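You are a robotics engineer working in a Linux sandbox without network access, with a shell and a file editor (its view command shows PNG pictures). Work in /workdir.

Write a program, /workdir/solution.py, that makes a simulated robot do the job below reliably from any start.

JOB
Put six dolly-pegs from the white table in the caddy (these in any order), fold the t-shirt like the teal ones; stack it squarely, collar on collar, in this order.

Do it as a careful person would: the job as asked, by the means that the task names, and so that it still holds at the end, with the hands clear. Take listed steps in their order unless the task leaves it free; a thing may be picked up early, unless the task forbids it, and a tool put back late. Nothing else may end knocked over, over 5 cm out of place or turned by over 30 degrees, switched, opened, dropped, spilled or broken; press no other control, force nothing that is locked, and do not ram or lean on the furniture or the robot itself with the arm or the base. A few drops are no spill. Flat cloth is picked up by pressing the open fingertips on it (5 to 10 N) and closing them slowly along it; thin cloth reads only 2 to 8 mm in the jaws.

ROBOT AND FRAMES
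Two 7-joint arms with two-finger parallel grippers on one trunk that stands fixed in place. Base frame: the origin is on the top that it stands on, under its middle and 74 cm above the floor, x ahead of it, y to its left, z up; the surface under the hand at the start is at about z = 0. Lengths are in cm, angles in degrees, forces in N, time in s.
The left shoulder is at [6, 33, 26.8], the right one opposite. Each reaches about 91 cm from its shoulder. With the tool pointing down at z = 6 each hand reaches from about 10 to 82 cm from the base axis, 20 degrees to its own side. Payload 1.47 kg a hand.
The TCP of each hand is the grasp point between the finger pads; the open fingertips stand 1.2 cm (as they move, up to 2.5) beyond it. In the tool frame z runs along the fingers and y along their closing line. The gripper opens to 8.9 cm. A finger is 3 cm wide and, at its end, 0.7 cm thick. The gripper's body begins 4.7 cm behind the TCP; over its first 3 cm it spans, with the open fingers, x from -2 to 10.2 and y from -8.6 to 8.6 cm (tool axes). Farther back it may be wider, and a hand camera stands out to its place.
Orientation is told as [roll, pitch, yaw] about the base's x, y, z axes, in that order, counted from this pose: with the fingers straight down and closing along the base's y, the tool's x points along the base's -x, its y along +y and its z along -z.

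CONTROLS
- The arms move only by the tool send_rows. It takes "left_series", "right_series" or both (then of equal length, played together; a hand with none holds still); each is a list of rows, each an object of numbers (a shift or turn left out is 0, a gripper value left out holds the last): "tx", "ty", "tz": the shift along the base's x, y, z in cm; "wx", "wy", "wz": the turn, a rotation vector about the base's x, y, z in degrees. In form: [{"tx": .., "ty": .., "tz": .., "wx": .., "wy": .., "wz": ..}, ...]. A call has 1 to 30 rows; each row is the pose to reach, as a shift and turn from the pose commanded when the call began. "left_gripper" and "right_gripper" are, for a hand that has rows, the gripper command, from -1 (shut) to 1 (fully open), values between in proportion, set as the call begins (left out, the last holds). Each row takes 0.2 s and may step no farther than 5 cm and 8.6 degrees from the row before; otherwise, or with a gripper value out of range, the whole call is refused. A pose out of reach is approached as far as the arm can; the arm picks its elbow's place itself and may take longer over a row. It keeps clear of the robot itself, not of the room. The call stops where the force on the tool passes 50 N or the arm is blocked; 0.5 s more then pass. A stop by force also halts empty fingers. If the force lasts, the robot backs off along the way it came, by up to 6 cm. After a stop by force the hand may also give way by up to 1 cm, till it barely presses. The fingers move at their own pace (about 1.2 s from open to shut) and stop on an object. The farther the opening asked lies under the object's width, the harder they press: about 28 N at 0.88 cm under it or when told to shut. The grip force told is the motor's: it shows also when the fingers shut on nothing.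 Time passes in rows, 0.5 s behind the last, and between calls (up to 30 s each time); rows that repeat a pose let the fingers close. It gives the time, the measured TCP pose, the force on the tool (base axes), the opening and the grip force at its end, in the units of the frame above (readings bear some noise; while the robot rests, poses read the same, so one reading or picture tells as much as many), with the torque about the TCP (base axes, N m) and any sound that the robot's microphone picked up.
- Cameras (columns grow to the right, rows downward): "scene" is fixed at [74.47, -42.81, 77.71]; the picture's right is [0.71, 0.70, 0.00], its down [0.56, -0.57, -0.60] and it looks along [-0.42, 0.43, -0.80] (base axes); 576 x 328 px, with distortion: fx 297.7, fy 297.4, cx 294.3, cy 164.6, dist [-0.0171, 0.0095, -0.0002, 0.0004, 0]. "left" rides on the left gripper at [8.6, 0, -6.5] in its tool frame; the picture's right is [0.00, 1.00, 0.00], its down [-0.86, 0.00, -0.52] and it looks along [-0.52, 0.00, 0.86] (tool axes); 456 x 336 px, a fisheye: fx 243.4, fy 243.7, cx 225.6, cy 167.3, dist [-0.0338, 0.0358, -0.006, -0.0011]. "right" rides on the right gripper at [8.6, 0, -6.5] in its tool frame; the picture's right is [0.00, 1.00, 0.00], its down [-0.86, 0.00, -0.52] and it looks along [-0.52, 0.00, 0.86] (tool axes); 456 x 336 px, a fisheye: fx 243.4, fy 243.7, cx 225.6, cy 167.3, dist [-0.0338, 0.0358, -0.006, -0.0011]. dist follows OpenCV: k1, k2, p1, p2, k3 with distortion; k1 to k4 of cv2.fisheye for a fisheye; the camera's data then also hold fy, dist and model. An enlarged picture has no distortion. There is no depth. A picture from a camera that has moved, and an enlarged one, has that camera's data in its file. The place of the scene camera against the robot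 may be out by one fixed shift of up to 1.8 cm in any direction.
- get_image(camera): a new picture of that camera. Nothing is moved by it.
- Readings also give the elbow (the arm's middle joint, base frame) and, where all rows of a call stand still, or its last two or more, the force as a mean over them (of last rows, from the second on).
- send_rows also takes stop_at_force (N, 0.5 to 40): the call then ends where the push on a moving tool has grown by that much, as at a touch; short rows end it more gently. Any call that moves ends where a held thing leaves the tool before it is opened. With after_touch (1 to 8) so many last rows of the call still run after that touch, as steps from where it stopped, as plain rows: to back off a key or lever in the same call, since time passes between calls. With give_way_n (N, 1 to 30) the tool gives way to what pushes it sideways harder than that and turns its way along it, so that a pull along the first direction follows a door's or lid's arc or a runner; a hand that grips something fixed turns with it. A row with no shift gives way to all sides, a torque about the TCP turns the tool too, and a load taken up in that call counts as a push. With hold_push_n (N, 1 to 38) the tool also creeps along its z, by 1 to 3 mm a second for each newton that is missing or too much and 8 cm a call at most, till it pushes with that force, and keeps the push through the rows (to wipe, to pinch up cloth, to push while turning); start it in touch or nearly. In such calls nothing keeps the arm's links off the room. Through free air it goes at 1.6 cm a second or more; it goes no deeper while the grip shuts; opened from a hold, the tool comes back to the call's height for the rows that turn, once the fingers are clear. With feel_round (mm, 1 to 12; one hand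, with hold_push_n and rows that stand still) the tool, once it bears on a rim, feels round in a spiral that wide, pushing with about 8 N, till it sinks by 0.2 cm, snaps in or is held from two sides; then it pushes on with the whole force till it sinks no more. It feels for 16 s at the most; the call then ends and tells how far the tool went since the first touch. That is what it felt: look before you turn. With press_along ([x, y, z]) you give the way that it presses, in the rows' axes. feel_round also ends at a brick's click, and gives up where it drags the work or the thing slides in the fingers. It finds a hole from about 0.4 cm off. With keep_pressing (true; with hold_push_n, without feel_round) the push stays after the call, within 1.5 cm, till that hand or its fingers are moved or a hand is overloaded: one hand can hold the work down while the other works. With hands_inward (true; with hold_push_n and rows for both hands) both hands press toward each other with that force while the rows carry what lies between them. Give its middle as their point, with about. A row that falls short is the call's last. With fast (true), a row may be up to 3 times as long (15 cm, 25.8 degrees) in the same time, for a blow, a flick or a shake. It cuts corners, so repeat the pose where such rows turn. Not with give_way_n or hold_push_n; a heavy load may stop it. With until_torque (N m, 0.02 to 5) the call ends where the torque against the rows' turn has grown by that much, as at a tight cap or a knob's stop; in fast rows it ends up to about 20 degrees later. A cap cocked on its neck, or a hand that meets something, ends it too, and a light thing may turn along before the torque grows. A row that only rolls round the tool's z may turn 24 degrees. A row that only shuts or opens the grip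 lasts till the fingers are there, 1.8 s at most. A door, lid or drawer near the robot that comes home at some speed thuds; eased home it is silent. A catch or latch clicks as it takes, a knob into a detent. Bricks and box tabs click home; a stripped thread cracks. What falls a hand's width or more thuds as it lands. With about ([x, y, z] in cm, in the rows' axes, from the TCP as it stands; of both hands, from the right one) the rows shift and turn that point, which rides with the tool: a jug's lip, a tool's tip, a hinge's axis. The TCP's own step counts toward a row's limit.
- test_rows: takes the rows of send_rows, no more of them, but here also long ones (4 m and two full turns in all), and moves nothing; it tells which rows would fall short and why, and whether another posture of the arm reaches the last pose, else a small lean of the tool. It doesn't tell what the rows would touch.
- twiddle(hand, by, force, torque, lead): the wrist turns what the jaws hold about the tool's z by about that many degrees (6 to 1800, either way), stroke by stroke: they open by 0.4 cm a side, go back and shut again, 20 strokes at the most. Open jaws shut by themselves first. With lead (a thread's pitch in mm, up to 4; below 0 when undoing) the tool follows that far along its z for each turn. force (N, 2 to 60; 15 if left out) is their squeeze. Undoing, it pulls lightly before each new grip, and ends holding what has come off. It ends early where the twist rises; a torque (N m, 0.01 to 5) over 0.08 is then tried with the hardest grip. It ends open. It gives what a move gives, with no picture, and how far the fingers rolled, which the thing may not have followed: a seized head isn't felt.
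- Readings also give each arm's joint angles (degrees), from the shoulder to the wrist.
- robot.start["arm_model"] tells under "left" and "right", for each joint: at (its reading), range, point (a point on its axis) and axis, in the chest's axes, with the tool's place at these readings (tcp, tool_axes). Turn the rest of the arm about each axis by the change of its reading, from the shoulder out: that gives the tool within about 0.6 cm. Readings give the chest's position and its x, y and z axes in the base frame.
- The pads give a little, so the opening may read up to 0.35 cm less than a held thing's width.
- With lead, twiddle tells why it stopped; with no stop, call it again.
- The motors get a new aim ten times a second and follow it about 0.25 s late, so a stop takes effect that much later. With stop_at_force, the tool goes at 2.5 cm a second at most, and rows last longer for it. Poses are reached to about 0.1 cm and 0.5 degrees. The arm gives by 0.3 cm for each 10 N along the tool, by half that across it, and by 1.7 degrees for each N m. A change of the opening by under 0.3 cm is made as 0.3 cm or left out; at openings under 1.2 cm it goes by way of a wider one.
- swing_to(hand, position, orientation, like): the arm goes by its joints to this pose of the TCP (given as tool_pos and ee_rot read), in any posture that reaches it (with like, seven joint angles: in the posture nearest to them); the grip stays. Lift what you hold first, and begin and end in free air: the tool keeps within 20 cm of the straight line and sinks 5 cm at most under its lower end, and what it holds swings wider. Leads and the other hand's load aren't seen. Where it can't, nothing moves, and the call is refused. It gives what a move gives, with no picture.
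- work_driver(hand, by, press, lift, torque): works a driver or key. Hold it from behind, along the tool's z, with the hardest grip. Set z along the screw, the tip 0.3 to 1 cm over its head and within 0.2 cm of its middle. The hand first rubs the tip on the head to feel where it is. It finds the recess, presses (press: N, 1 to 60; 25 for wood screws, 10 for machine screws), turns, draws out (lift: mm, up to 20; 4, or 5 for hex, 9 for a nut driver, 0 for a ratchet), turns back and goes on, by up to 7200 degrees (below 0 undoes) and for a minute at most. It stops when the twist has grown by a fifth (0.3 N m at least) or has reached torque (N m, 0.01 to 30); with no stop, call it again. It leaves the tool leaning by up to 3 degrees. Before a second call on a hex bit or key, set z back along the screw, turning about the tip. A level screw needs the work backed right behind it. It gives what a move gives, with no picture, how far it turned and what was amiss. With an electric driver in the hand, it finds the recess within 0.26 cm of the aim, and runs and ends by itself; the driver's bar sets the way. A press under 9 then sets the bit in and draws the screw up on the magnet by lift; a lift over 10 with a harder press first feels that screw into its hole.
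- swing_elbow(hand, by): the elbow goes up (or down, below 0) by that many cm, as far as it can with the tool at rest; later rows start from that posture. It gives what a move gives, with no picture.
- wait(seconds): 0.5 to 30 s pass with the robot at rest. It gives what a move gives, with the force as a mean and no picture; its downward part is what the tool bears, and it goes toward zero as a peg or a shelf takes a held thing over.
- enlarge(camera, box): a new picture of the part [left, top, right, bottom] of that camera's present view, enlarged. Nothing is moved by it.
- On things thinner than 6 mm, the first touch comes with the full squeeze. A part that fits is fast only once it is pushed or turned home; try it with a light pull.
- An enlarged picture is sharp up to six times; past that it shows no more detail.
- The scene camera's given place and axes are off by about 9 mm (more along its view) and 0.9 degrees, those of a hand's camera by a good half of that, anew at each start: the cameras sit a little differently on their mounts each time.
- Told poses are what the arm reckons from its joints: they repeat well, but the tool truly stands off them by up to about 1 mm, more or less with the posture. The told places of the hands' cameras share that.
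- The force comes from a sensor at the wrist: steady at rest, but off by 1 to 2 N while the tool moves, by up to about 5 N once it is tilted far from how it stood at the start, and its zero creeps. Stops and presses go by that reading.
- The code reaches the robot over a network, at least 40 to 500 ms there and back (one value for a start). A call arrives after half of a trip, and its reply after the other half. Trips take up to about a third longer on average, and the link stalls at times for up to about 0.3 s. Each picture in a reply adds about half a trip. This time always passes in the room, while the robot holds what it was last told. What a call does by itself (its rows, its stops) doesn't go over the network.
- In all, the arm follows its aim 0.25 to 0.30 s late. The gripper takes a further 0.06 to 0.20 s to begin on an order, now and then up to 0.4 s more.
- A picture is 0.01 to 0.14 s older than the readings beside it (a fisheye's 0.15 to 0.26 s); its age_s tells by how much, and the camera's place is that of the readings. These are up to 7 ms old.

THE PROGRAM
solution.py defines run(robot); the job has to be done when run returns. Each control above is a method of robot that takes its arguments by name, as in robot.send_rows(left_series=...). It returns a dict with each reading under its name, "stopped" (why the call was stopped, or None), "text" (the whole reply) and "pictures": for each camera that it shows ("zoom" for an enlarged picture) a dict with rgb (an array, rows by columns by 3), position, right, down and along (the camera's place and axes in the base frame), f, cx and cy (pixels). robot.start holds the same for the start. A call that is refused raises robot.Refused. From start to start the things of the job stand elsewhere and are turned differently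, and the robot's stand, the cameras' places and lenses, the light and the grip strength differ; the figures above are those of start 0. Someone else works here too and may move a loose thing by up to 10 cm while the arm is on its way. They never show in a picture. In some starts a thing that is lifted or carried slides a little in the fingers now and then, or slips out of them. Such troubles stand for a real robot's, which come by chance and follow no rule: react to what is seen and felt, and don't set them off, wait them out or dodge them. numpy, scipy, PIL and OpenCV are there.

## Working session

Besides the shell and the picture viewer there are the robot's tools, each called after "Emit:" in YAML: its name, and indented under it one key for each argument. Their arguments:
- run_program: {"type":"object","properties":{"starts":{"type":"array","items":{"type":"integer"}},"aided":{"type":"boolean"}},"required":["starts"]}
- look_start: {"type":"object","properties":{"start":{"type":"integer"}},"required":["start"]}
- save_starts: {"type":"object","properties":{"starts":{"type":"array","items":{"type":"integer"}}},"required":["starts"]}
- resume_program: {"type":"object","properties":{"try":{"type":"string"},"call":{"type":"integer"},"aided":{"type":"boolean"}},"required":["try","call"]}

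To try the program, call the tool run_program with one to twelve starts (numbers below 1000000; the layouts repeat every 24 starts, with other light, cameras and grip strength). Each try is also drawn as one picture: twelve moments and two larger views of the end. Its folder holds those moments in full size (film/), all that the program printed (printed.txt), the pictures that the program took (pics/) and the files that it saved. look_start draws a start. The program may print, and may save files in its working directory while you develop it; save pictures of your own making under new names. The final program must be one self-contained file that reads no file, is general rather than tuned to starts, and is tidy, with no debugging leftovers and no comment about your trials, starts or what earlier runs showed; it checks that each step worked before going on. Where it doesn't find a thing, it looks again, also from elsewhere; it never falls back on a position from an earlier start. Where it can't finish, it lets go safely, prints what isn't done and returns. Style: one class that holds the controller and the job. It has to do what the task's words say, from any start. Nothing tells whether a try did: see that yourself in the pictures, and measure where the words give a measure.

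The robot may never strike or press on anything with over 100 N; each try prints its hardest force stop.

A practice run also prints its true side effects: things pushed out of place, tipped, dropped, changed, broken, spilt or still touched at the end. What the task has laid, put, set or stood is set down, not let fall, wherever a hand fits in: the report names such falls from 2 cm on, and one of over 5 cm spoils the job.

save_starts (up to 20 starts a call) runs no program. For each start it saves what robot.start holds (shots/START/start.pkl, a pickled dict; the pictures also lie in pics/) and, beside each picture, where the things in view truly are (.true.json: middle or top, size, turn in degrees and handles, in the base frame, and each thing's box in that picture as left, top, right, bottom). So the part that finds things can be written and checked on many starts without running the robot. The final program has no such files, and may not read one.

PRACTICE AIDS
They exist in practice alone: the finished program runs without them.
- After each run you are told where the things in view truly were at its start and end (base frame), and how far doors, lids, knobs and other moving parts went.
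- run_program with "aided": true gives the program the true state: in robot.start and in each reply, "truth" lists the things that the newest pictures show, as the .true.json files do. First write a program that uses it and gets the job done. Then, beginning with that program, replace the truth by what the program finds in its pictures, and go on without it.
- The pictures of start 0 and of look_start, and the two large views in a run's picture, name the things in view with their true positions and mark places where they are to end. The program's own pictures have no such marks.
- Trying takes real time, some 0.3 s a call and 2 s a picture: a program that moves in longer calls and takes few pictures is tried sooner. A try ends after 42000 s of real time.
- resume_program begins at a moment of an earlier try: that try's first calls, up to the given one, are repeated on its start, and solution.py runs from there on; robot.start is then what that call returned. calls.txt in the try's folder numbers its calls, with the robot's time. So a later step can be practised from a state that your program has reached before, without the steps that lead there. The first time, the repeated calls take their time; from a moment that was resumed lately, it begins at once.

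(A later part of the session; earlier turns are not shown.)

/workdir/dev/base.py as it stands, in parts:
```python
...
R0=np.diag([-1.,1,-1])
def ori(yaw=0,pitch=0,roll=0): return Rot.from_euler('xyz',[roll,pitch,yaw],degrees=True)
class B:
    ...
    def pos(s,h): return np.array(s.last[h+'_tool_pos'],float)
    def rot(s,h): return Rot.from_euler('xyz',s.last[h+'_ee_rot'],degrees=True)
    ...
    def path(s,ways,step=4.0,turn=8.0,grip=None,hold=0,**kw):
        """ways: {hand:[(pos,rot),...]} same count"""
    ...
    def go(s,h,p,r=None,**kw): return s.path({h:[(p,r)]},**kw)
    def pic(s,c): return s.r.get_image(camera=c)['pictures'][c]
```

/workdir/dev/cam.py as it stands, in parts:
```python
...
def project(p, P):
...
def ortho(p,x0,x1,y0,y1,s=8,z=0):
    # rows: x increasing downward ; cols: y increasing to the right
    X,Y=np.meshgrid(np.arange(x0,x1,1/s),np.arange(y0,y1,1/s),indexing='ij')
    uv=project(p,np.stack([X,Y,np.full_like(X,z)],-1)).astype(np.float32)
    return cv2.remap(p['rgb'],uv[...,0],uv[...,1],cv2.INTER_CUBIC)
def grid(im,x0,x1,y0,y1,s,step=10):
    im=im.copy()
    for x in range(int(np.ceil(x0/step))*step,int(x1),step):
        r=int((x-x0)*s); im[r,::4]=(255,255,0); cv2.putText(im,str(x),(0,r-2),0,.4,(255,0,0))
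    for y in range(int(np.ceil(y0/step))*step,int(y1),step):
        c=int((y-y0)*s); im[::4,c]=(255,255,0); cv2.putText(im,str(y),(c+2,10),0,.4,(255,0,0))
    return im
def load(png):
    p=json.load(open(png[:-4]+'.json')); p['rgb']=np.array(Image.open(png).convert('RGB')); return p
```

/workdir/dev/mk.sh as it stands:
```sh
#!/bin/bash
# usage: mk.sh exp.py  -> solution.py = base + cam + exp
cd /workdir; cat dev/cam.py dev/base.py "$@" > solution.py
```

Emit:
run_program:
  starts: [11]
  aided: true

```text
start 11: the program ran to its end; ended at 13 s after 11 calls; force stops 0; side effects: none; picture: runs/004_start11/film.png
truly, at the start (base frame, cm): dolly-peg middle [15.0, -19.3, 0.8], turned -9.0 degrees; caddy top [33.0, -22.1, 0.4], turned 93.0 degrees; dolly-peg middle [42.8, -10.3, 0.8], turned 83.0 degrees; dolly-peg middle [55.2, -7.6, 0.8], turned -45.0 degrees; dolly-peg middle [57.7, -24.8, 0.8], turned -136.0 degrees; dolly-peg middle [47.6, -22.6, 0.8], turned 42.0 degrees; dolly-peg middle [29.5, -38.5, 0.8], turned 15.0 degrees; small orange t-shirt middle [45.4, 19.0, 0.2], its own corners (two of the hem, then the upper outer ends) [[68.5, 2.3, 0.2], [68.5, 35.6, 0.2], [33.9, 44.2, 0.3], [33.9, -6.2, 0.3]], the middle of its top edge [25.1, 19.0, 0.2], 100% lying open; caddy middle [33.0, -22.1, 2.5], turned 93.0 degrees
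truly, at the end (base frame, cm): dolly-peg middle [15.0, -19.3, 0.8], turned -9.0 degrees; caddy top [33.0, -22.1, 0.4], turned 93.0 degrees; dolly-peg middle [42.8, -10.3, 0.8], turned 83.0 degrees; dolly-peg middle [55.2, -7.6, 0.8], turned -45.0 degrees; dolly-peg middle [57.7, -24.8, 0.8], turned -136.0 degrees; dolly-peg middle [47.6, -22.6, 0.8], turned 42.0 degrees; dolly-peg middle [29.5, -38.5, 0.8], turned 15.0 degrees; small orange t-shirt middle [45.4, 19.0, 0.2], its own corners (two of the hem, then the upper outer ends) [[68.5, 2.3, 0.2], [68.5, 35.6, 0.2], [33.9, 44.2, 0.3], [33.9, -6.2, 0.3]], the middle of its top edge [25.1, 19.0, 0.2], 100% lying open; caddy middle [33.0, -22.1, 2.5], turned 93.0 degrees
 dict_keys(['stopped', 'text', 'taken', 'truth', 'pictures'])
{'position': array([45.18, 61.44, 32.66]), 'right': array([-1.1e-03,  1.0e+00, -8.0e-04]), 'down': array([0.9999, 0.0011, 0.0097]), 'along': array([ 9.700e-03, -8.000e-04, -9.999e-01]), 'f': 377.7, 'cx': 217.6, 'cy': 221.5, 'age_s': 0.174, 'rgb': (456, 456, 3)}
10.554363489151001
 t=9.7 stopped in row 6 (left hand): the arm was blocked (forearm on something outside); the commanded pose is now the measured one | l [39.46, 61.92, 15.64] [0.8, 2.1, 0.3] F[-0.3, 0.1, 0.3] w8.89 g0.1 | r [45.61, -39.79, 32.04] [0.0, -0.1, 0.1] F[-0.1, -0.1, 0.1] w8.89 g0.1
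12.390981435775757
 t=12.9 None | l [45.04, 19.95, 35.02] [-0.2, 31.2, -0.3] F[-0.2, -0.8, 0.2] w8.89 g0.0 | r [45.58, -39.84, 32.04] [-0.1, -0.1, 0.0] F[0.1, -0.3, 0.1] w8.89 g0.0
16.572712421417236
{'stopped': None, 'text': 'right hand would fall short: row 1 (row 1: joint 7 at its end (1 is at the shoulder); short by 24.7 cm and 0.0 degrees; no clear posture reaches the last pose from here)', 'right hand would fall short': 'row 1 (row 1: joint 7 at its end (1 is at the shoulder); short by 24.7 cm and 0.0 degrees; no clear posture reaches the last pose from here)', 'truth': [{'name': 'dolly-peg', 'centre': [15.0, -19.3, 0.8], 'size': [1.6, 7.6, 1.6], 'yaw': -9.0, 'tilt': 0, 'foot_top_z': [0.0, 1.6]}, {'name': 'caddy', 'top': [33.0, -22.1, 0.4], 'size': [13.6, 11.6], 'yaw': 93.0}, {'name': 'dolly-peg', 'centre': [42.8, -10.3, 0.8], 'size': [1.6, 7.6, 1.6], 'yaw': 83.0, 'tilt': 0, 'foot_top_z': [0.0, 1.6]}, {'name': 'dolly-peg', 'centre': [55.2, -7.6, 0.8], 'size': [1.6, 7.6, 1.6], 'yaw': -45.0, 'tilt': 0, 'foot_top_z': [0.0, 1.6]}, {'name': 'dolly-peg', 'centre': [57.7, -24.8, 0.8], 'size': [1.6, 7.6, 1.6], 'yaw': -136.0, 'tilt': 0, 'foot_top_z': [0.0, 1.6]}, {'name': 'dolly-peg', 'centre': [47.6, -22.6, 0.8], 'size': [1.6, 7.6, 1.6], 'yaw': 42.0, 'tilt': 0, 'foot_top_z': [0.0, 1.6]}, {'name': 'dolly-peg', 'centre': [29.5, -38.5, 0.8], 'size': [1.6, 7.6, 1.6], 'yaw': 15.0, 'tilt': 0, 'foot_top_z': [0.0, 1.6]}, {'name': 'small orange t-shirt', 'centre': [45.4, 19.0, 0.2], 'corners': [[68.5, 2.3, 0.2], [68.5, 35.6, 0.2], [33.9, 44.2, 0.3], [33.9, -6.2, 0.3]], 'top_z': 0.8, 'own_corners': [[68.5, 2.3, 0.2], [68.5, 35.6, 0.2], [33.9, 44.2, 0.3], [33.9, -6.2, 0.3]], 'lies_open': 1.0, 'neck': [25.1, 19.0, 0.2]}, {'name': 'caddy', 'centre': [33.0, -22.1, 2.5], 'size': [15.0, 13.0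, 5.0], 'yaw': 93.0, 'tilt': 0, 'foot_top_z': [0.0, 5.0]}], 'pictures': {}}
```

```bash
cd /workdir/runs/004_start11; ls . pics film; cat calls.txt; head -c 5000 printed.txt | cut -c1-1200 | tail -n +2
```

```text
.:
calls.txt
film
film.png
pics
printed.txt
solution.py

film:
00_0s.png
01_0s.png
02_6s.png
03_6s.png
04_6s.png
05_6s.png
06_13s.png
07_13s.png
08_13s.png
09_13s.png
10_13s.png
11_13s.png

pics:
000_left.json
000_left.png
000_right.json
000_right.png
000_scene.json
000_scene.png
003_left.json
003_left.png
005_left.json
005_left.png
006_zoom.json
006_zoom.png
008_zoom.json
008_zoom.png
009_zoom.json
009_zoom.png
012_zoom.json
012_zoom.png
1 5.7 s send_rows
2 5.8 s get_image
3 7.9 s send_rows
4 7.9 s get_image
5 8.0 s enlarge
6 9.7 s send_rows
7 9.8 s enlarge
8 9.8 s enlarge
9 12.9 s send_rows
10 13.0 s enlarge
11 13.1 s test_rows
 t=5.7 None | l [45.08, 54.92, 30.0] [-0.1, 25.0, 0.1] F[0.0, -0.3, 0.1] w8.89 g0.1 | r [45.57, -39.87, 32.05] [0.0, -0.1, 0.0] F[-0.2, 0.1, 0.1] w8.89 g0.1
6.076435327529907 [] clock: 5.7
left_tool_pos: [45.08, 54.92, 30.0]
left_ee_rot: [-0.1, 25.0, 0.1]
left_ft_force: [0.0, -0.3, 0.1]
left_torque: [0.03, 0.01, -0.04]
left_gripper_width: 8.89
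left_gripper_force: 0.1
left_joint angles: [-74.7, 68.2, 111.3, 79.8, -62.0, 137.4, -161.6]
left_elbow: [17.69, 57.29, 39.4]
right_tool_pos: [45.57, -39.87, 32.05]
right_ee_rot: [0.0, -0.1, 0.0]
right_ft_force: [-0.2, 0.1, 0.1]
right_torque: [-0.02, -0.03, 0.0]
right_gripper_width: 8.89
right_gripper_force: 0.1
right_joint angles: [-61.0, -21.8, 42.6, 117.0, 14.8, 79.7, 156.8]
right_elbow: [5.6, -24.9, 55.39]
left joints allow a turn about the tool's z of: [20.0, -360.0]
chest position: [0.0, 0.01, 26.79]
chest axes: [[1.0, 0.0, 0.0], [0.0, 1.0, 0.0], [0.0, 0.0, 1.0]]
6.978015661239624
 t=7.9 None | l [49.33, 61.43, 22.75] [-0.1, 30.5, 0.0] F[-0.3, -0.3, 0.2] w8.89 g0.1 | r [45.57, -39.87, 32.05] [0.0, -0.1, 0.0] F[-0.2, -0.1, 0.0] w8.89 g0.0
9.246825695037842
[{'name': 'dolly-peg', 'centre': [15.0, -19.3, 0.8], 'size': [1.6, 7.6, 1.6], 'yaw': -9.0, 'tilt': 0, 'foot_top_z': [0.0, 1.6]}, {'name': 'caddy', 'top': [33.0, -22.1, 0.4], 'size': [13.6, 11.6], 'yaw': 93.0}, {'name': 'dolly-peg', 'centre': [42.8, -10.3, 0.8], 'size': [1.6, 7.6, 1.6], 'yaw': 83.0, 'tilt': 0, 'foot_top_z': [0.0, 1.6]}, {'name': 'dolly-peg', 'centre': [55.2, -7.6, 0.8], 'size': [1.6, 7.6, 1.6], 'yaw': -45.0, 'tilt': 0, 'foot_top_z': [0.0, 1.6]}, {'name': 'dolly-peg', 'centre': [57.7, -24.8, 0.8], 'size': [1.6, 7.6, 1.6], 'yaw': -136.0, 'tilt': 0, 'foot_top_z': [0.0, 1.6]}, {'name': 'dolly-peg', 'centre': [47.6, -22.6, 0.8], 'size': [1.6, 7.6, 1.6], 'yaw': 42.0, 'tilt': 0, 'foot_top_z': [0.0, 1.6]}, {'name': 'dolly-peg', 'centre': [29.5, -38.5, 0.8], 'size': [1.6, 7.6, 1.6], 'yaw': 15.0, 'tilt': 0, 'foot_top_z': [0.0, 1.6]}, {'name': 'small orange t-shirt', 'centre': [45.4, 19.0, 0.2], 'corners': [[68.5, 2.3, 0.2], [68.5, 35.6, 0.2], [33.9, 44.2, 0.3], [33.9, -6.2, 0.3]], 'top_z': 0.8, 'own_corners':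 [[68.5, 2.3, 0.2], [68.5, 35.6, 0.2], [33.9, 44.2, 0.3], [33.9, -6.2, 0.3]], 'lies_open': 1.0, 'neck': [25.1, 19.0, 0.2]}, {'name': 'folded teal t-shirt', 'centre': [42.
{'position': array([45.18, 61.44, 32.66]), 'right': array([-1.1e-03,  1.0e+00, -8.0e-04]), 'down': array([0.9999, 0.0011, 0.0097]), 'along': array([ 9.700e-03, -8.000e-04, -9.999e-01]), 'f': 377.7, 'cx': 217.6, 'cy': 221.5, 'age_s': 0.174, 'rgb': (456, 456, 3)}
10.554363489151001
 t=9.7 stopped in row 6 (left hand): the arm was blocked (forearm on something outside); the commanded pose is now the measured one | l [39.46, 61.92, 15.64] [0.8, 2.1, 0.3] F[-0.3, 0.1, 0.3] w8.89 g0.1 | r [45.61, -39.79, 32.04] [0.0, -0.1, 0.1] F[-0.1, -0.1, 0.1] w8.89 g0.1
12.390981435775757
 t=12.9 None | l [45.04, 19.95, 35.02] [-0.2, 31.2, -0.3] F[-0.2, -0.8, 0.2] w8.89 g0.0 | r [45.58, -39.84, 32.04] [-0.1, -0.1, 0.0] F[0.1, -0.3, 0.1] w8.89 g0.0
16.572712421417236
{'stopped': None, 'text': 'right hand would fall short: row 1 (row 1: joint 7 at its end (1 is at the shoulder); short by 24.7 cm and 0.0 degrees; no clear posture reaches the last pose from here)', 'right hand would fall sho
```

View /workdir/runs/004_start11/film.png

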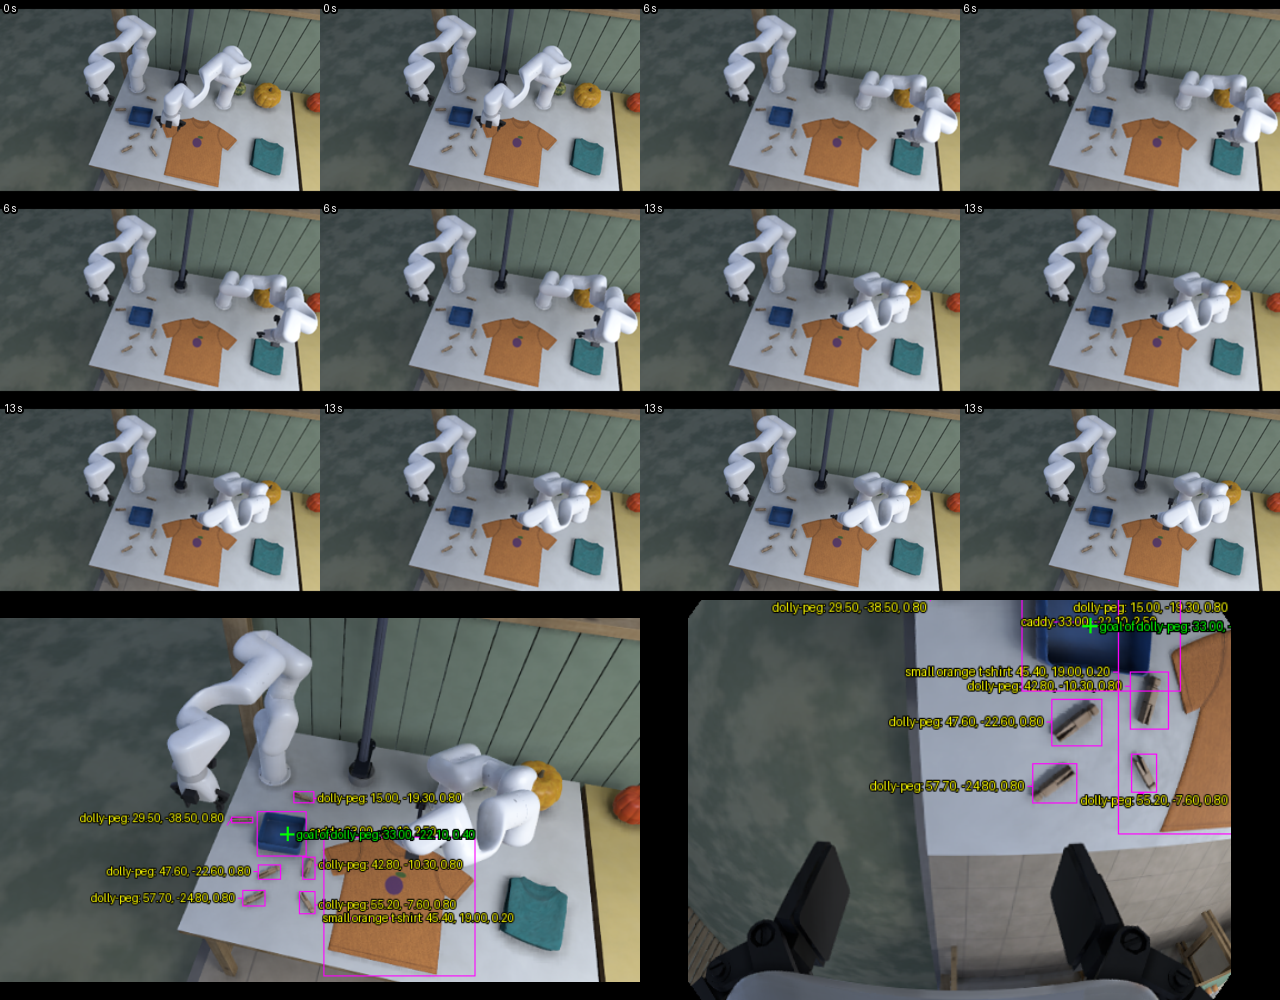

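```bash
cd /workdir/runs/004_start11; python3 -c "
from PIL import Image
W=Image.new('RGB',(456*4,456))
for i,n in enumerate(['006','008','009','012']): W.paste(Image.open(f'pics/{n}_zoom.png'),(456*i,0))
W.save('/tmp/o.png')
"; grep -o "{'name': 'folded teal[^}]*}" printed.txt | sort | uniq
```

```text
{'name': 'folded teal t-shirt', 'centre': [41.5, 64.3, 1.0], 'size': [18.9, 22.9, 2.1], 'yaw': 79.0, 'tilt': 0, 'foot_top_z': [-0.2, 2.2]}
{'name': 'folded teal t-shirt', 'centre': [42.5, 64.0, 3.1], 'size': [18.9, 22.9, 2.1], 'yaw': 81.0, 'tilt': 0, 'foot_top_z': [2.1, 4.2]}
```

View /tmp/o.png

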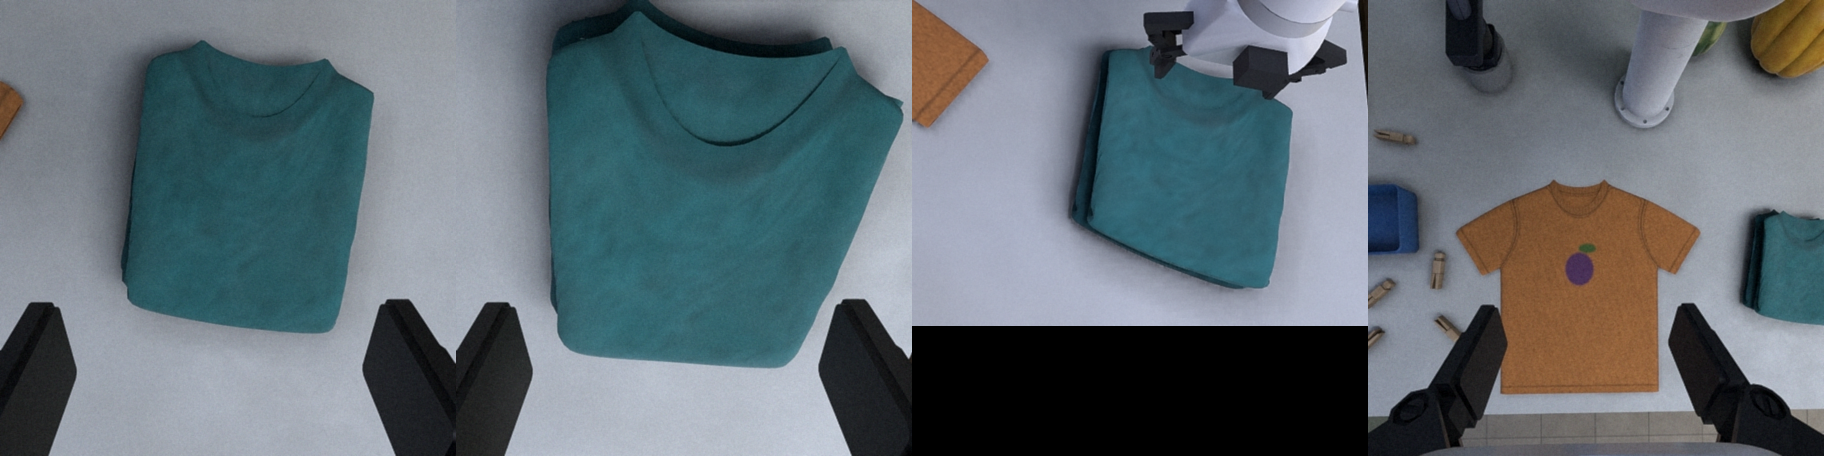

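```bash
cd /workdir; cat > dev/kin.py <<'E'
class Kin:
    def __init__(s,model,chest):
        s.q0=np.radians(model['at']); s.pt=np.array(model['point'],float)+chest; s.ax=np.array(model['axis'],float)
        s.ax/=np.linalg.norm(s.ax,axis=1)[:,None]
        s.tcp=np.array(model['tcp'],float)+chest; s.Rt=Rot.from_matrix(np.array(model['tool_axes']).T).as_matrix()
        s.rng=np.radians(model['range'])
    def fk(s,q):
        R=np.eye(3); t=np.zeros(3); P=[];A=[]
        for i in range(7):
            P.append(R@s.pt[i]+t); A.append(R@s.ax[i])
            Ri=Rot.from_rotvec(s.ax[i]*(q[i]-s.q0[i])).as_matrix()
            t=t+R@(s.pt[i]-Ri@s.pt[i]); R=R@Ri
        return R@s.tcp+t,R@s.Rt,np.array(P),np.array(A)
    def ik(s,p,rot,q=None,q3=0):
        p=np.array(p,float); Rd=rot.as_matrix()@R0
        if q is None:
            az=np.arctan2(p[1]-s.pt[0][1],p[0]-s.pt[0][0]); sg=s.ax[0][2]
            yaw=np.arctan2(-Rd[1,0],-Rd[0,0]); rel=(yaw-az)%(2*np.pi)
            q=np.array([sg*az,0,q3,1.9,0,1.2,sg*(np.pi-rel)])
        q=np.array(q,float)
        for it in range(60):
            x,R,P,A=s.fk(q)
            e=np.r_[p-x,20*Rot.from_matrix(Rd@R.T).as_rotvec(),20*(q3-q[2])]
            if np.abs(e).max()<.02: break
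            J=np.vstack([np.cross(A,x-P).T,20*A.T,20*np.eye(7)[2]])
            dq=np.linalg.solve(J.T@J+1.0*np.eye(7),J.T@e)
            q=np.clip(q+dq*min(1,.3/np.abs(dq).max()),s.rng[:,0],s.rng[:,1])
        return q,np.linalg.norm(e[:6])
def kins(st): return {h:Kin(st['arm_model'][h],np.array(st['chest position'])) for h in('left','right')}
E
cat dev/cam.py dev/base.py dev/kin.py > /tmp/lib.py; cd /tmp; python3 -c "
from lib import *
st=pickle.load(open('/workdir/shots/11/start.pkl','rb')); K=kins(st)
np.set_printoptions(precision=1,suppress=True)
for h in K:
    x,R,P,A=K[h].fk(np.radians(st[h+'_joint angles'])); print(x,st[h+'_tool_pos'])
    x,R,P,A=K[h].fk(np.zeros(7)); print(x,R,P,A)
for h in K:
  for p in [(45,0,1),(45,33,20),(22,38,1),(68,7,1),(40,-33,50)]:
    for y in (90,180):
      q,e=K[h].ik(p,ori(y)); print(h,p,y,np.degrees(q),round(e,2),K[h].fk(q)[2][3])
"
```

```text
[49.1  1.1 26.5] [49.15, 1.13, 26.46]
[ -4.1  33.  115. ] [[-1. -0. -0.]
 [ 0. -1. -0.]
 [-0. -0.  1.]] [[  6.   33.   26.8]
 [  6.   33.   26.8]
 [  6.   33.   56.1]
 [ 11.2  33.   56.1]
 [  3.5  33.   90.3]
 [  3.5  33.   90.3]
 [ -4.1  33.  100. ]] [[ 0.  0. -1.]
 [ 0.  1.  0.]
 [ 0. -0. -1.]
 [ 0.  1.  0.]
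 [ 0. -0. -1.]
 [ 0.  1. -0.]
 [ 0.  0. -1.]]
[ 45.6 -39.9  32. ] [45.56, -39.87, 32.06]
[ -4.1 -33.  115. ] [[-1.  0.  0.]
 [-0. -1.  0.]
 [ 0.  0.  1.]] [[  6.  -33.   26.8]
 [  6.  -33.   26.8]
 [  6.  -33.   56.1]
 [ 11.3 -33.   56.1]
 [  3.5 -33.   90.3]
 [  3.5 -33.   90.3]
 [ -4.1 -33.  100. ]] [[ 0.  0.  1.]
 [-0.  1.  0.]
 [-0.  0.  1.]
 [-0.  1. -0.]
 [-0.  0.  1.]
 [-0.  1. -0.]
 [ 0.  0.  1.]]
left (45, 0, 1) 90 [ 40.2  27.9  -0.  119.1  -0.   32.9 -49.7] 0.0 [20.  21.1 50.2]
left (45, 0, 1) 180 [ 40.3  27.9  -0.  119.1  -0.   32.9  40.3] 0.0 [20.  21.1 50.2]
left (45, 33, 20) 90 [  0.  -13.4  -0.  135.8  -0.   57.6 -90. ] 0.0 [ 4.3 33.  56.5]
left (45, 33, 20) 180 [  0.  -13.4   0.  135.8  -0.   57.6   0. ] 0.0 [ 4.3 33.  56.5]
left (22, 38, 1) 90 [ -17.3  -39.4    0.   181.     0.    28.6 -107.3] 10.82 [-7.9 28.7 52.8]
left (22, 38, 1) 180 [-17.3 -39.4   0.  181.    0.   28.6 -17.3] 10.83 [-7.9 28.7 52.8]
left (68, 7, 1) 90 [ 22.8  55.6   0.   69.5  -0.   54.9 -67.2] 0.0 [31.  22.5 39. ]
left (68, 7, 1) 180 [22.8 55.6  0.  69.5 -0.  54.9 22.8] 0.0 [31.  22.5 39. ]
left (40, -33, 50) 90 [ 62.7  47.5   0.   15.3  -0.  107.1 -27.2] 13.42 [17.5 10.7 42.7]
left (40, -33, 50) 180 [ 62.8  47.5   0.   15.3  -0.  107.1  62.8] 13.42 [17.5 10.7 42.7]
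right (45, 0, 1) 90 [ 40.2  27.9  -0.  119.2  -0.   32.9 130.2] 0.0 [ 20.  -21.1  50.2]
right (45, 0, 1) 180 [ 40.2  27.9  -0.  119.2  -0.   32.9  40.2] 0.0 [ 20.  -21.1  50.2]
right (45, 33, 20) 90 [ 59.4  74.2  -0.    7.   -0.   91.3 149.4] 4.28 [21.1 -7.5 29.7]
right (45, 33, 20) 180 [59.4 74.2 -0.   7.  -0.  91.3 59.4] 4.28 [21.1 -7.5 29.7]
right (22, 38, 1) 90 [ 77.3  80.9  -0.   22.9  -0.   75.8 167.3] 0.19 [12.5 -4.  26.3]
right (22, 38, 1) 180 [77.3 80.9 -0.  22.9 -0.  75.8 77.3] 0.19 [12.5 -4.  26.3]
right (68, 7, 1) 90 [ 32.8  85.9  -0.   13.7  -0.   79.5 122.8] 1.16 [ 30.9 -16.9  23.7]
right (68, 7, 1) 180 [32.8 85.9 -0.  13.7 -0.  79.5 32.8] 1.16 [ 30.9 -16.9  23.6]
right (40, -33, 50) 90 [ -0.  -17.   -0.   88.3  -0.  108.7  90. ] 0.0 [  2.5 -33.   56.4]
right (40, -33, 50) 180 [ -0.  -17.   -0.   88.3  -0.  108.7  -0. ] 0.0 [  2.4 -33.   56.3]
```

```bash
cd /workdir; cat > dev/base2.py <<'E'
class C(B):
    def __init__(s,robot):
        B.__init__(s,robot); s.K=kins(robot.start) if 'arm_model' in robot.start else None; s.t=time.time()
    def show(s,tag=''):
        B.show(s,'[%4.0f] '%(time.time()-s.t)+tag)
    def swing(s,h,p,r):
        q,e=s.K[h].ik(p,r)
        s.last=s.r.swing_to(hand=h,position=list(map(float,p)),orientation=list(map(float,r.as_euler('xyz',degrees=True))),like=list(map(float,np.degrees(q))))
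        print('swing',np.degrees(q).round(),s.last[h+'_joint angles'])
    def shirt(s):
        tr=s.last.get('truth') or []
        for t in tr:
            if 'orange' in t['name']: return t
    def snap(s,pts=((15,-5,0),(70,-5,0),(70,50,0),(15,50,0),(40,20,25))):
        p=s.r.start['pictures'].get('scene') if not hasattr(s,'sc') else s.sc
        if p is None: p=s.pic('scene')
        s.sc=p
        uv=project(p,pts); H,W=p['rgb'].shape[:2]
        box=[max(0,uv[:,0].min()),max(0,uv[:,1].min()),min(W,uv[:,0].max()),min(H,uv[:,1].max())]
        r=s.r.enlarge(camera='scene',box=[int(v) for v in box])
        for t in r.get('truth') or []:
            if 'orange' in t['name']: print('   T',{k:t[k] for k in t if k not in('name','corners','box')})
    def grip(s,hs,w,n=1,**kw):
        a={}
        for h in hs: a[h+'_series']=[{}]*n; a[h+'_gripper']=float(np.clip(w/8.9*2-1,-1,1))
        s.last=s.r.send_rows(**a,**kw)
def G(w): return float(np.clip(w/8.9*2-1,-1,1))
E
sed -i 's#dev/base.py#dev/base.py dev/kin.py dev/base2.py#' dev/mk.sh
cat > dev/e2.py <<'E'
def run(robot):
    b=C(robot); L='left'
    b.swing(L,[45,25,25],ori(180)); b.show()
    b.swing('right',[40,-30,25],ori(180)); b.show()
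    b.go(L,[55,0,5],ori(180),grip=G(3)); b.show()
    b.go(L,[57,2,0],stop_at_force=5,step=1); b.show('table')
    b.go(L,[57,2,5]); 
    b.go(L,[61,25,4],ori(180)); b.show()
    b.go(L,[61,25,0],stop_at_force=5,step=1); b.show('touch')
    b.grip([L],3,n=4,hold_push_n=7); b.show('press')
    b.pic(L)
    b.grip([L],0,n=6,hold_push_n=7); b.show('shut')
    b.pic(L)
    b.go(L,[58,25,10],step=2); b.show('lift'); b.snap()
    b.go(L,[50,25,25],step=2); b.show('lift'); b.snap(); b.pic(L)
    b.go(L,[45,25,45],step=3); b.show('lift'); b.snap()
E
dev/mk.sh dev/e2.py; cat > dev/sheet.py <<'E'
import sys,glob,os
from PIL import Image, ImageDraw
# sheet.py rundir [first] [cols] [width] [filter]
d=sys.argv[1]; d=d if os.path.isdir(d) else sorted(glob.glob(f'/workdir/runs/{d}*'))[-1]
first=sys.argv[2] if len(sys.argv)>2 else '1'; cols=int(sys.argv[3]) if len(sys.argv)>3 else 4; w=int(sys.argv[4]) if len(sys.argv)>4 else 440
flt=sys.argv[5] if len(sys.argv)>5 else ''
a,b=(map(int,first.split('-')) if '-' in first else (int(first),9999))
fs=[f for f in sorted(glob.glob(d+'/pics/*.png')) if a<=int(os.path.basename(f).split('_')[0])<=b and flt in os.path.basename(f)]
ims=[Image.open(f).convert('RGB') for f in fs]; ims=[i.resize((w,int(i.height*w/i.width)),Image.LANCZOS) for i in ims]
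h=max(i.height for i in ims); W=Image.new('RGB',(w*cols,h*((len(ims)+cols-1)//cols)))
for k,(i,f) in enumerate(zip(ims,fs)):
    ImageDraw.Draw(i).text((3,3),os.path.basename(f),fill=(255,255,0)); W.paste(i,(w*(k%cols),h*(k//cols)))
W.save('/tmp/o.png'); print(W.size,len(fs))
E
```

```text
(no output)
```

Emit:
run_program:
  starts: [10]
  aided: true

```text
start 10: the program ran to its end; ended at 30 s after 18 calls; force stops 0; side effects: line tee is still touched; picture: runs/005_start10/film.png
truly, at the start (base frame, cm): dolly-peg middle [40.8, -10.0, 0.8], turned -34.0 degrees; caddy top [17.8, -8.4, 0.4], turned -75.0 degrees; dolly-peg middle [59.5, -23.7, 0.8], turned 148.0 degrees; dolly-peg middle [53.3, -4.9, 0.8], turned -108.0 degrees; dolly-peg middle [32.3, -21.9, 0.8], turned -50.0 degrees; dolly-peg middle [52.8, -14.9, 0.8], turned 158.0 degrees; dolly-peg middle [44.9, -26.9, 0.8], turned -92.0 degrees; small orange t-shirt middle [40.4, 25.0, 0.2], its own corners (two of the hem, then the upper outer ends) [[63.7, 8.6, 0.2], [63.3, 41.9, 0.2], [28.6, 50.1, 0.3], [29.3, -0.4, 0.3]], the middle of its top edge [20.1, 24.7, 0.2], 100% lying open; caddy middle [17.8, -8.4, 2.5], turned -75.0 degrees
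truly, at the end (base frame, cm): dolly-peg middle [40.8, -10.0, 0.8], turned -34.0 degrees; caddy top [17.8, -8.4, 0.4], turned -75.0 degrees; dolly-peg middle [59.5, -23.7, 0.8], turned 148.0 degrees; dolly-peg middle [53.3, -4.9, 0.8], turned -108.0 degrees; dolly-peg middle [32.3, -21.9, 0.8], turned -50.0 degrees; dolly-peg middle [52.8, -14.9, 0.8], turned 158.0 degrees; dolly-peg middle [44.9, -26.9, 0.8], turned -92.0 degrees; small orange t-shirt middle [42.0, 24.7, 21.1], its own corners (two of the hem, then the upper outer ends) [[49.4, 27.0, 28.3], [47.6, 29.2, 27.9], [38.0, 30.2, 4.8], [46.3, 18.4, 5.2]], the middle of its top edge [35.3, 33.2, 6.3], 12% lying open; caddy middle [17.8, -8.4, 2.5], turned -75.0 degrees
| r [40.0, -30.0, 24.96] [-0.2, 0.0, -179.9] F[0.2, 0.1, 0.0] w8.87 g0.1
[   8]  t=11.0 None | l [55.06, 0.09, 5.09] [-0.1, -0.1, 179.9] F[0.0, 0.3, 0.4] w2.99 g0.1 | r [40.01, -30.0, 24.97] [-0.2, 0.0, -179.8] F[0.0, -0.2, 0.0] w8.87 g0.1
[  10] table t=13.2 stopped in row 4 (left hand): the force on the tool changed by as much as was asked; the commanded pose now lies on the row's line, as far along as the tool got | l [55.98, 1.08, 2.49] [-0.1, -0.1, 180.0] F[0.5, 0.3, 1.0] w2.99 g0.1 | r [40.01, -30.0, 24.97] [-0.2, 0.0, -179.8] F[0.0, 0.2, -0.1] w8.87 g0.0
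[  13]  t=16.7 None | l [61.03, 24.97, 4.04] [0.0, 0.0, -179.8] F[0.0, 0.1, -0.2] w2.99 g0.0 | r [40.01, -30.0, 24.97] [-0.2, 0.0, -179.8] F[0.0, 0.1, 0.0] w8.87 g0.0
[  21] touch t=18.3 stopped in row 3 (left hand): the force on the tool changed by as much as was asked; the commanded pose now lies on the row's line, as far along as the tool got | l [61.17, 25.04, 2.79] [-0.1, 0.0, -179.7] F[0.3, 0.1, 1.9] w2.99 g0.7 | r [40.01, -30.0, 24.97] [-0.2, 0.0, -179.8] F[0.1, 0.1, 0.2] w8.87 g0.0
[  33] press t=19.7 None | l [61.13, 25.04, 2.74] [-0.1, 0.3, -179.7] F[-1.3, 0.5, 7.0] w2.99 g0.3 | r [40.0, -30.0, 24.98] [-0.2, 0.0, -179.8] F[-0.1, 0.1, 0.0] w8.87 g0.0
[  73] shut t=23.1 None | l [61.18, 25.0, 2.72] [0.0, 0.4, -179.7] F[-1.2, 0.2, 7.5] w0.41 g28.1 | r [40.0, -30.0, 24.98] [-0.2, 0.0, -179.8] F[-0.1, 0.0, -0.2] w8.87 g0.0
[ 116] lift t=24.9 None | l [57.83, 25.1, 9.67] [0.0, 0.2, -179.7] F[0.0, -0.3, -0.1] w0.41 g28.0 | r [40.01, -30.0, 24.97] [-0.2, 0.0, -179.8] F[-0.1, 0.0, -0.1] w8.87 g0.0
   T {'centre': [40.3, 25.0, 0.9], 'top_z': 8.5, 'own_corners': [[63.7, 14.1, 0.2], [63.3, 36.2, 0.2], [29.6, 49.9, 0.3], [30.0, -0.2, 0.3]], 'lies_open': 0.96, 'neck': [20.4, 24.8, 0.2]}
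[ 197] lift t=27.5 None | l [49.96, 24.89, 24.95] [0.0, 0.2, -179.7] F[0.3, -0.1, -0.3] w0.41 g28.1 | r [40.01, -30.0, 24.97] [-0.2, 0.0, -179.8] F[-0.2, 0.1, 0.1] w8.87 g0.1
   T {'centre': [38.9, 24.8, 6.0], 'top_z': 23.8, 'own_corners': [[54.5, 25.6, 8.0], [53.1, 27.7, 7.6], [33.4, 48.3, 0.2], [33.5, 1.1, 0.2]], 'lies_open': 0.61, 'neck': [21.4, 24.8, 0.2]}
[ 268] lift t=30.0 None | l [45.03, 25.01, 45.07] [0.0, 0.3, -179.7] F[-0.2, 0.1, -0.3] w0.41 g28.1 | r [40.01, -30.0, 24.98] [-0.2, 0.0, -179.8] F[-0.3, 0.1, 0.0] w8.87 g0.0
   T {'centre': [41.8, 24.9, 21.2], 'top_z': 43.9, 'own_corners': [[49.5, 27.4, 28.3], [47.7, 29.5, 28.0], [38.5, 31.6, 5.0], [47.0, 17.1, 5.4]], 'lies_open': 0.14, 'neck': [33.2, 32.5, 6.6]}
```

```bash
cd /workdir; head -4 runs/005_start10/printed.txt; python3 dev/sheet.py 005 1 3 560
```

```text
swing [ 12. -14.  -0. 128.  -0.  66.  12.] [9.0, -14.6, 2.3, 128.5, 0.9, 66.0, 10.9]
[   3]  t=3.9 None | l [44.96, 24.98, 25.01] [0.2, 0.0, 180.0] F[0.0, -0.1, -0.3] w8.87 g0.1 | r [45.07, -29.58, 26.42] [0.0, 0.0, 0.0] F[0.2, -0.2, -0.1] w8.87 g0.2
swing [  5. -26.   0. 138.  -0.  68.   5.] [5.8, -25.9, -0.7, 138.2, -0.1, 67.8, 5.0]
[   6]  t=7.8 None | l [44.97, 24.97, 25.0] [0.2, 0.0, 179.9] F[-0.3, -0.2, -0.4] w8.87 g0.0 | r [40.0, -30.0, 24.96] [-0.2, 0.0, -179.9] F[0.2, 0.1, 0.0] w8.87 g0.1
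(1680, 824) 6
```

View /tmp/o.png

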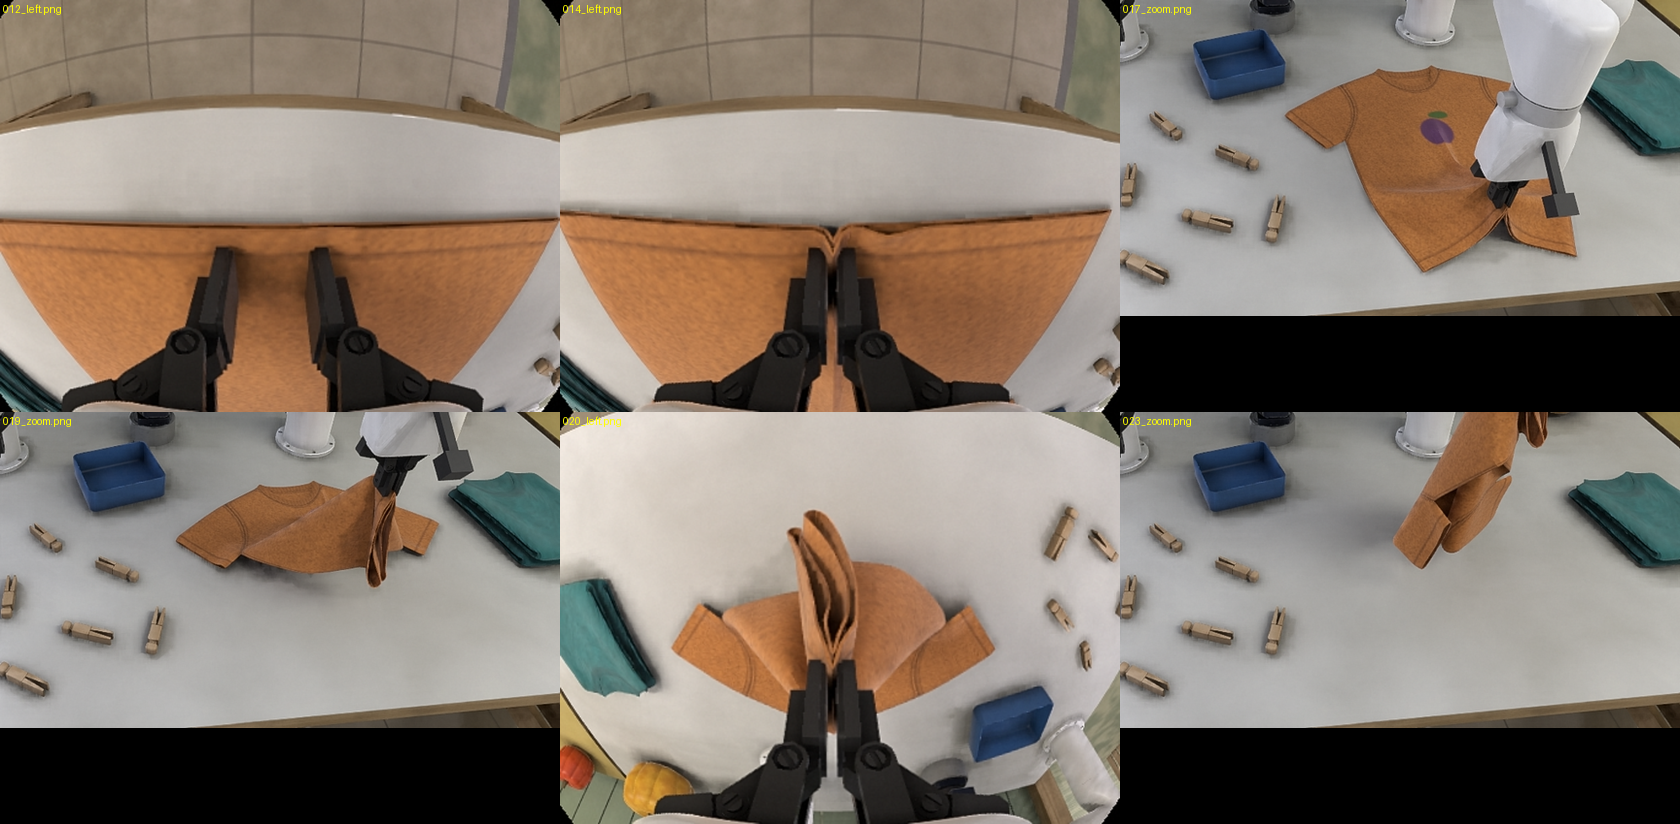

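```bash
cd /workdir; which gcc g++ cc clang rustc go tcc; python3 -c "import numba" ; python3 -c "
import sys; sys.path.insert(0,'dev')
from cam import *
p=load('runs/004_start11/pics/012_zoom.png')
b=(20,72,-10,48)
Image.fromarray(grid(ortho(p,*b,s=16,z=0.3),*b,16,5)).save('/tmp/o.png')
"
cat > dev/e3.py <<'E'
def run(robot):
    b=C(robot); L,R='left','right'
    T=b.shirt(); oc=np.array(T['own_corners'])[:,:2]; neck=np.array(T['neck'][:2]); hem=(oc[0]+oc[1])/2
    a=(hem-neck)/np.linalg.norm(hem-neck); l=np.array([-a[1],a[0]]); yaw=np.degrees(np.arctan2(a[1],a[0]))
    var={45.79:0,50.56:1,38.99:2}[robot.start['left_tool_pos'][0]]
    S=neck+a*2.3-l*9.3; H=hem-a*2.0-l*9.3
    b.swing(L,[*(H+[-8,8]),20],ori(180+yaw)); b.swing(R,[*(S+[5,-12]),20],ori(180+yaw))
    b.path({L:[([*H,8],None),([*H,3.3],None)],R:[([*S,8],None),([*S,3.3],None)]},grip=G(3)); b.show('above')
    b.grip([L,R],3,n=3,hold_push_n=7); b.show('press')
    b.grip([L,R],0,n=4,hold_push_n=7); b.show('shut')
    D=np.linalg.norm(H-S)+0.5; M=(H+S)/2
    def pose(m,ang,h,tilt=0):
        d=np.array([np.cos(np.radians(ang)),np.sin(np.radians(ang))])
        r=ori(180+ang)
        return ([*(m+d*D/2),h+2.5],r),([*(m-d*D/2),h+2.5],r)
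    def mv(ps,**k):
        ps=[pose(*p) for p in ps]; b.path({L:[p[0] for p in ps],R:[p[1] for p in ps]},**k)
    yc=M[1]+9.3
    mv([(M+[0,2],yaw,10),(M+[2,4],yaw+25,24),(np.array([50,yc]),90,36)],hold=2); b.show('hang'); b.snap(); b.pic(L)
    if var==0: pts=[(50,34),(34,18.5)],[(43,9.5)],[(52,1)]
    if var==1: pts=[(50,34),(32,18.5),(32,16)],[(41,9)],[(51,1)]
    if var==2: pts=[(50,34),(34,17)],[(44,7)],[(52,3),(53,1)]
    for seg in pts:
        mv([(np.array([x,yc]),90,h) for x,h in seg],step=3); b.show('lay'); b.snap(); b.pic(L)
    b.grip([L,R],3,n=2); 
    b.path({h:[(b.pos(h)+[1,0,5],None),(b.pos(h)+[0,0,25],None)] for h in(L,R)}); b.show('up'); b.snap(); b.pic(L)
    b.path({L:[([45,yc,30],ori(270,0))],R:[([40,-25,30],ori(180))]},grip=1); b.show('up'); b.snap(); b.pic(L)
E
dev/mk.sh dev/e3.py
```

```text
which: no gcc in (/usr/local/sbin:/usr/local/bin:/usr/sbin:/usr/bin:/sbin:/bin)
which: no g++ in (/usr/local/sbin:/usr/local/bin:/usr/sbin:/usr/bin:/sbin:/bin)
which: no cc in (/usr/local/sbin:/usr/local/bin:/usr/sbin:/usr/bin:/sbin:/bin)
which: no clang in (/usr/local/sbin:/usr/local/bin:/usr/sbin:/usr/bin:/sbin:/bin)
which: no rustc in (/usr/local/sbin:/usr/local/bin:/usr/sbin:/usr/bin:/sbin:/bin)
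which: no go in (/usr/local/sbin:/usr/local/bin:/usr/sbin:/usr/bin:/sbin:/bin)
which: no tcc in (/usr/local/sbin:/usr/local/bin:/usr/sbin:/usr/bin:/sbin:/bin)
Traceback (most recent call last):
  File "<string>", line 1, in <module>
    import numba
ModuleNotFoundError: No module named 'numba'
```

View /tmp/o.png

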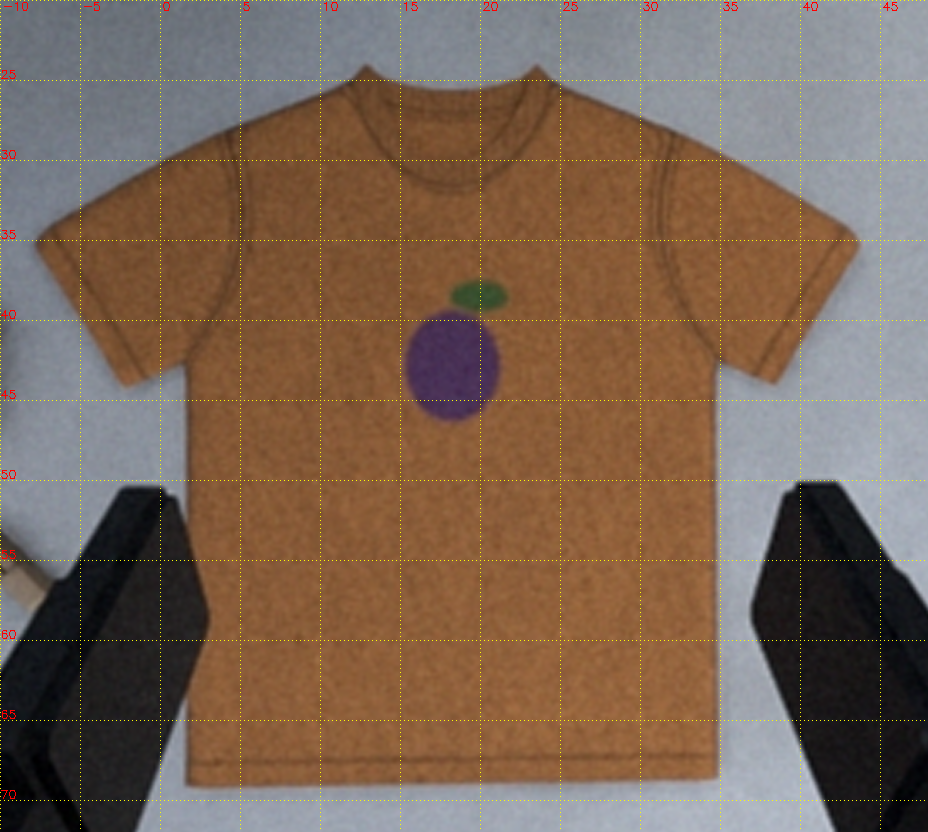

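```bash
cd /workdir; sed -i 's/neck+a\*2.3/neck+a*3.0/' dev/e3.py; dev/mk.sh dev/e3.py
```

```text
(no output)
```

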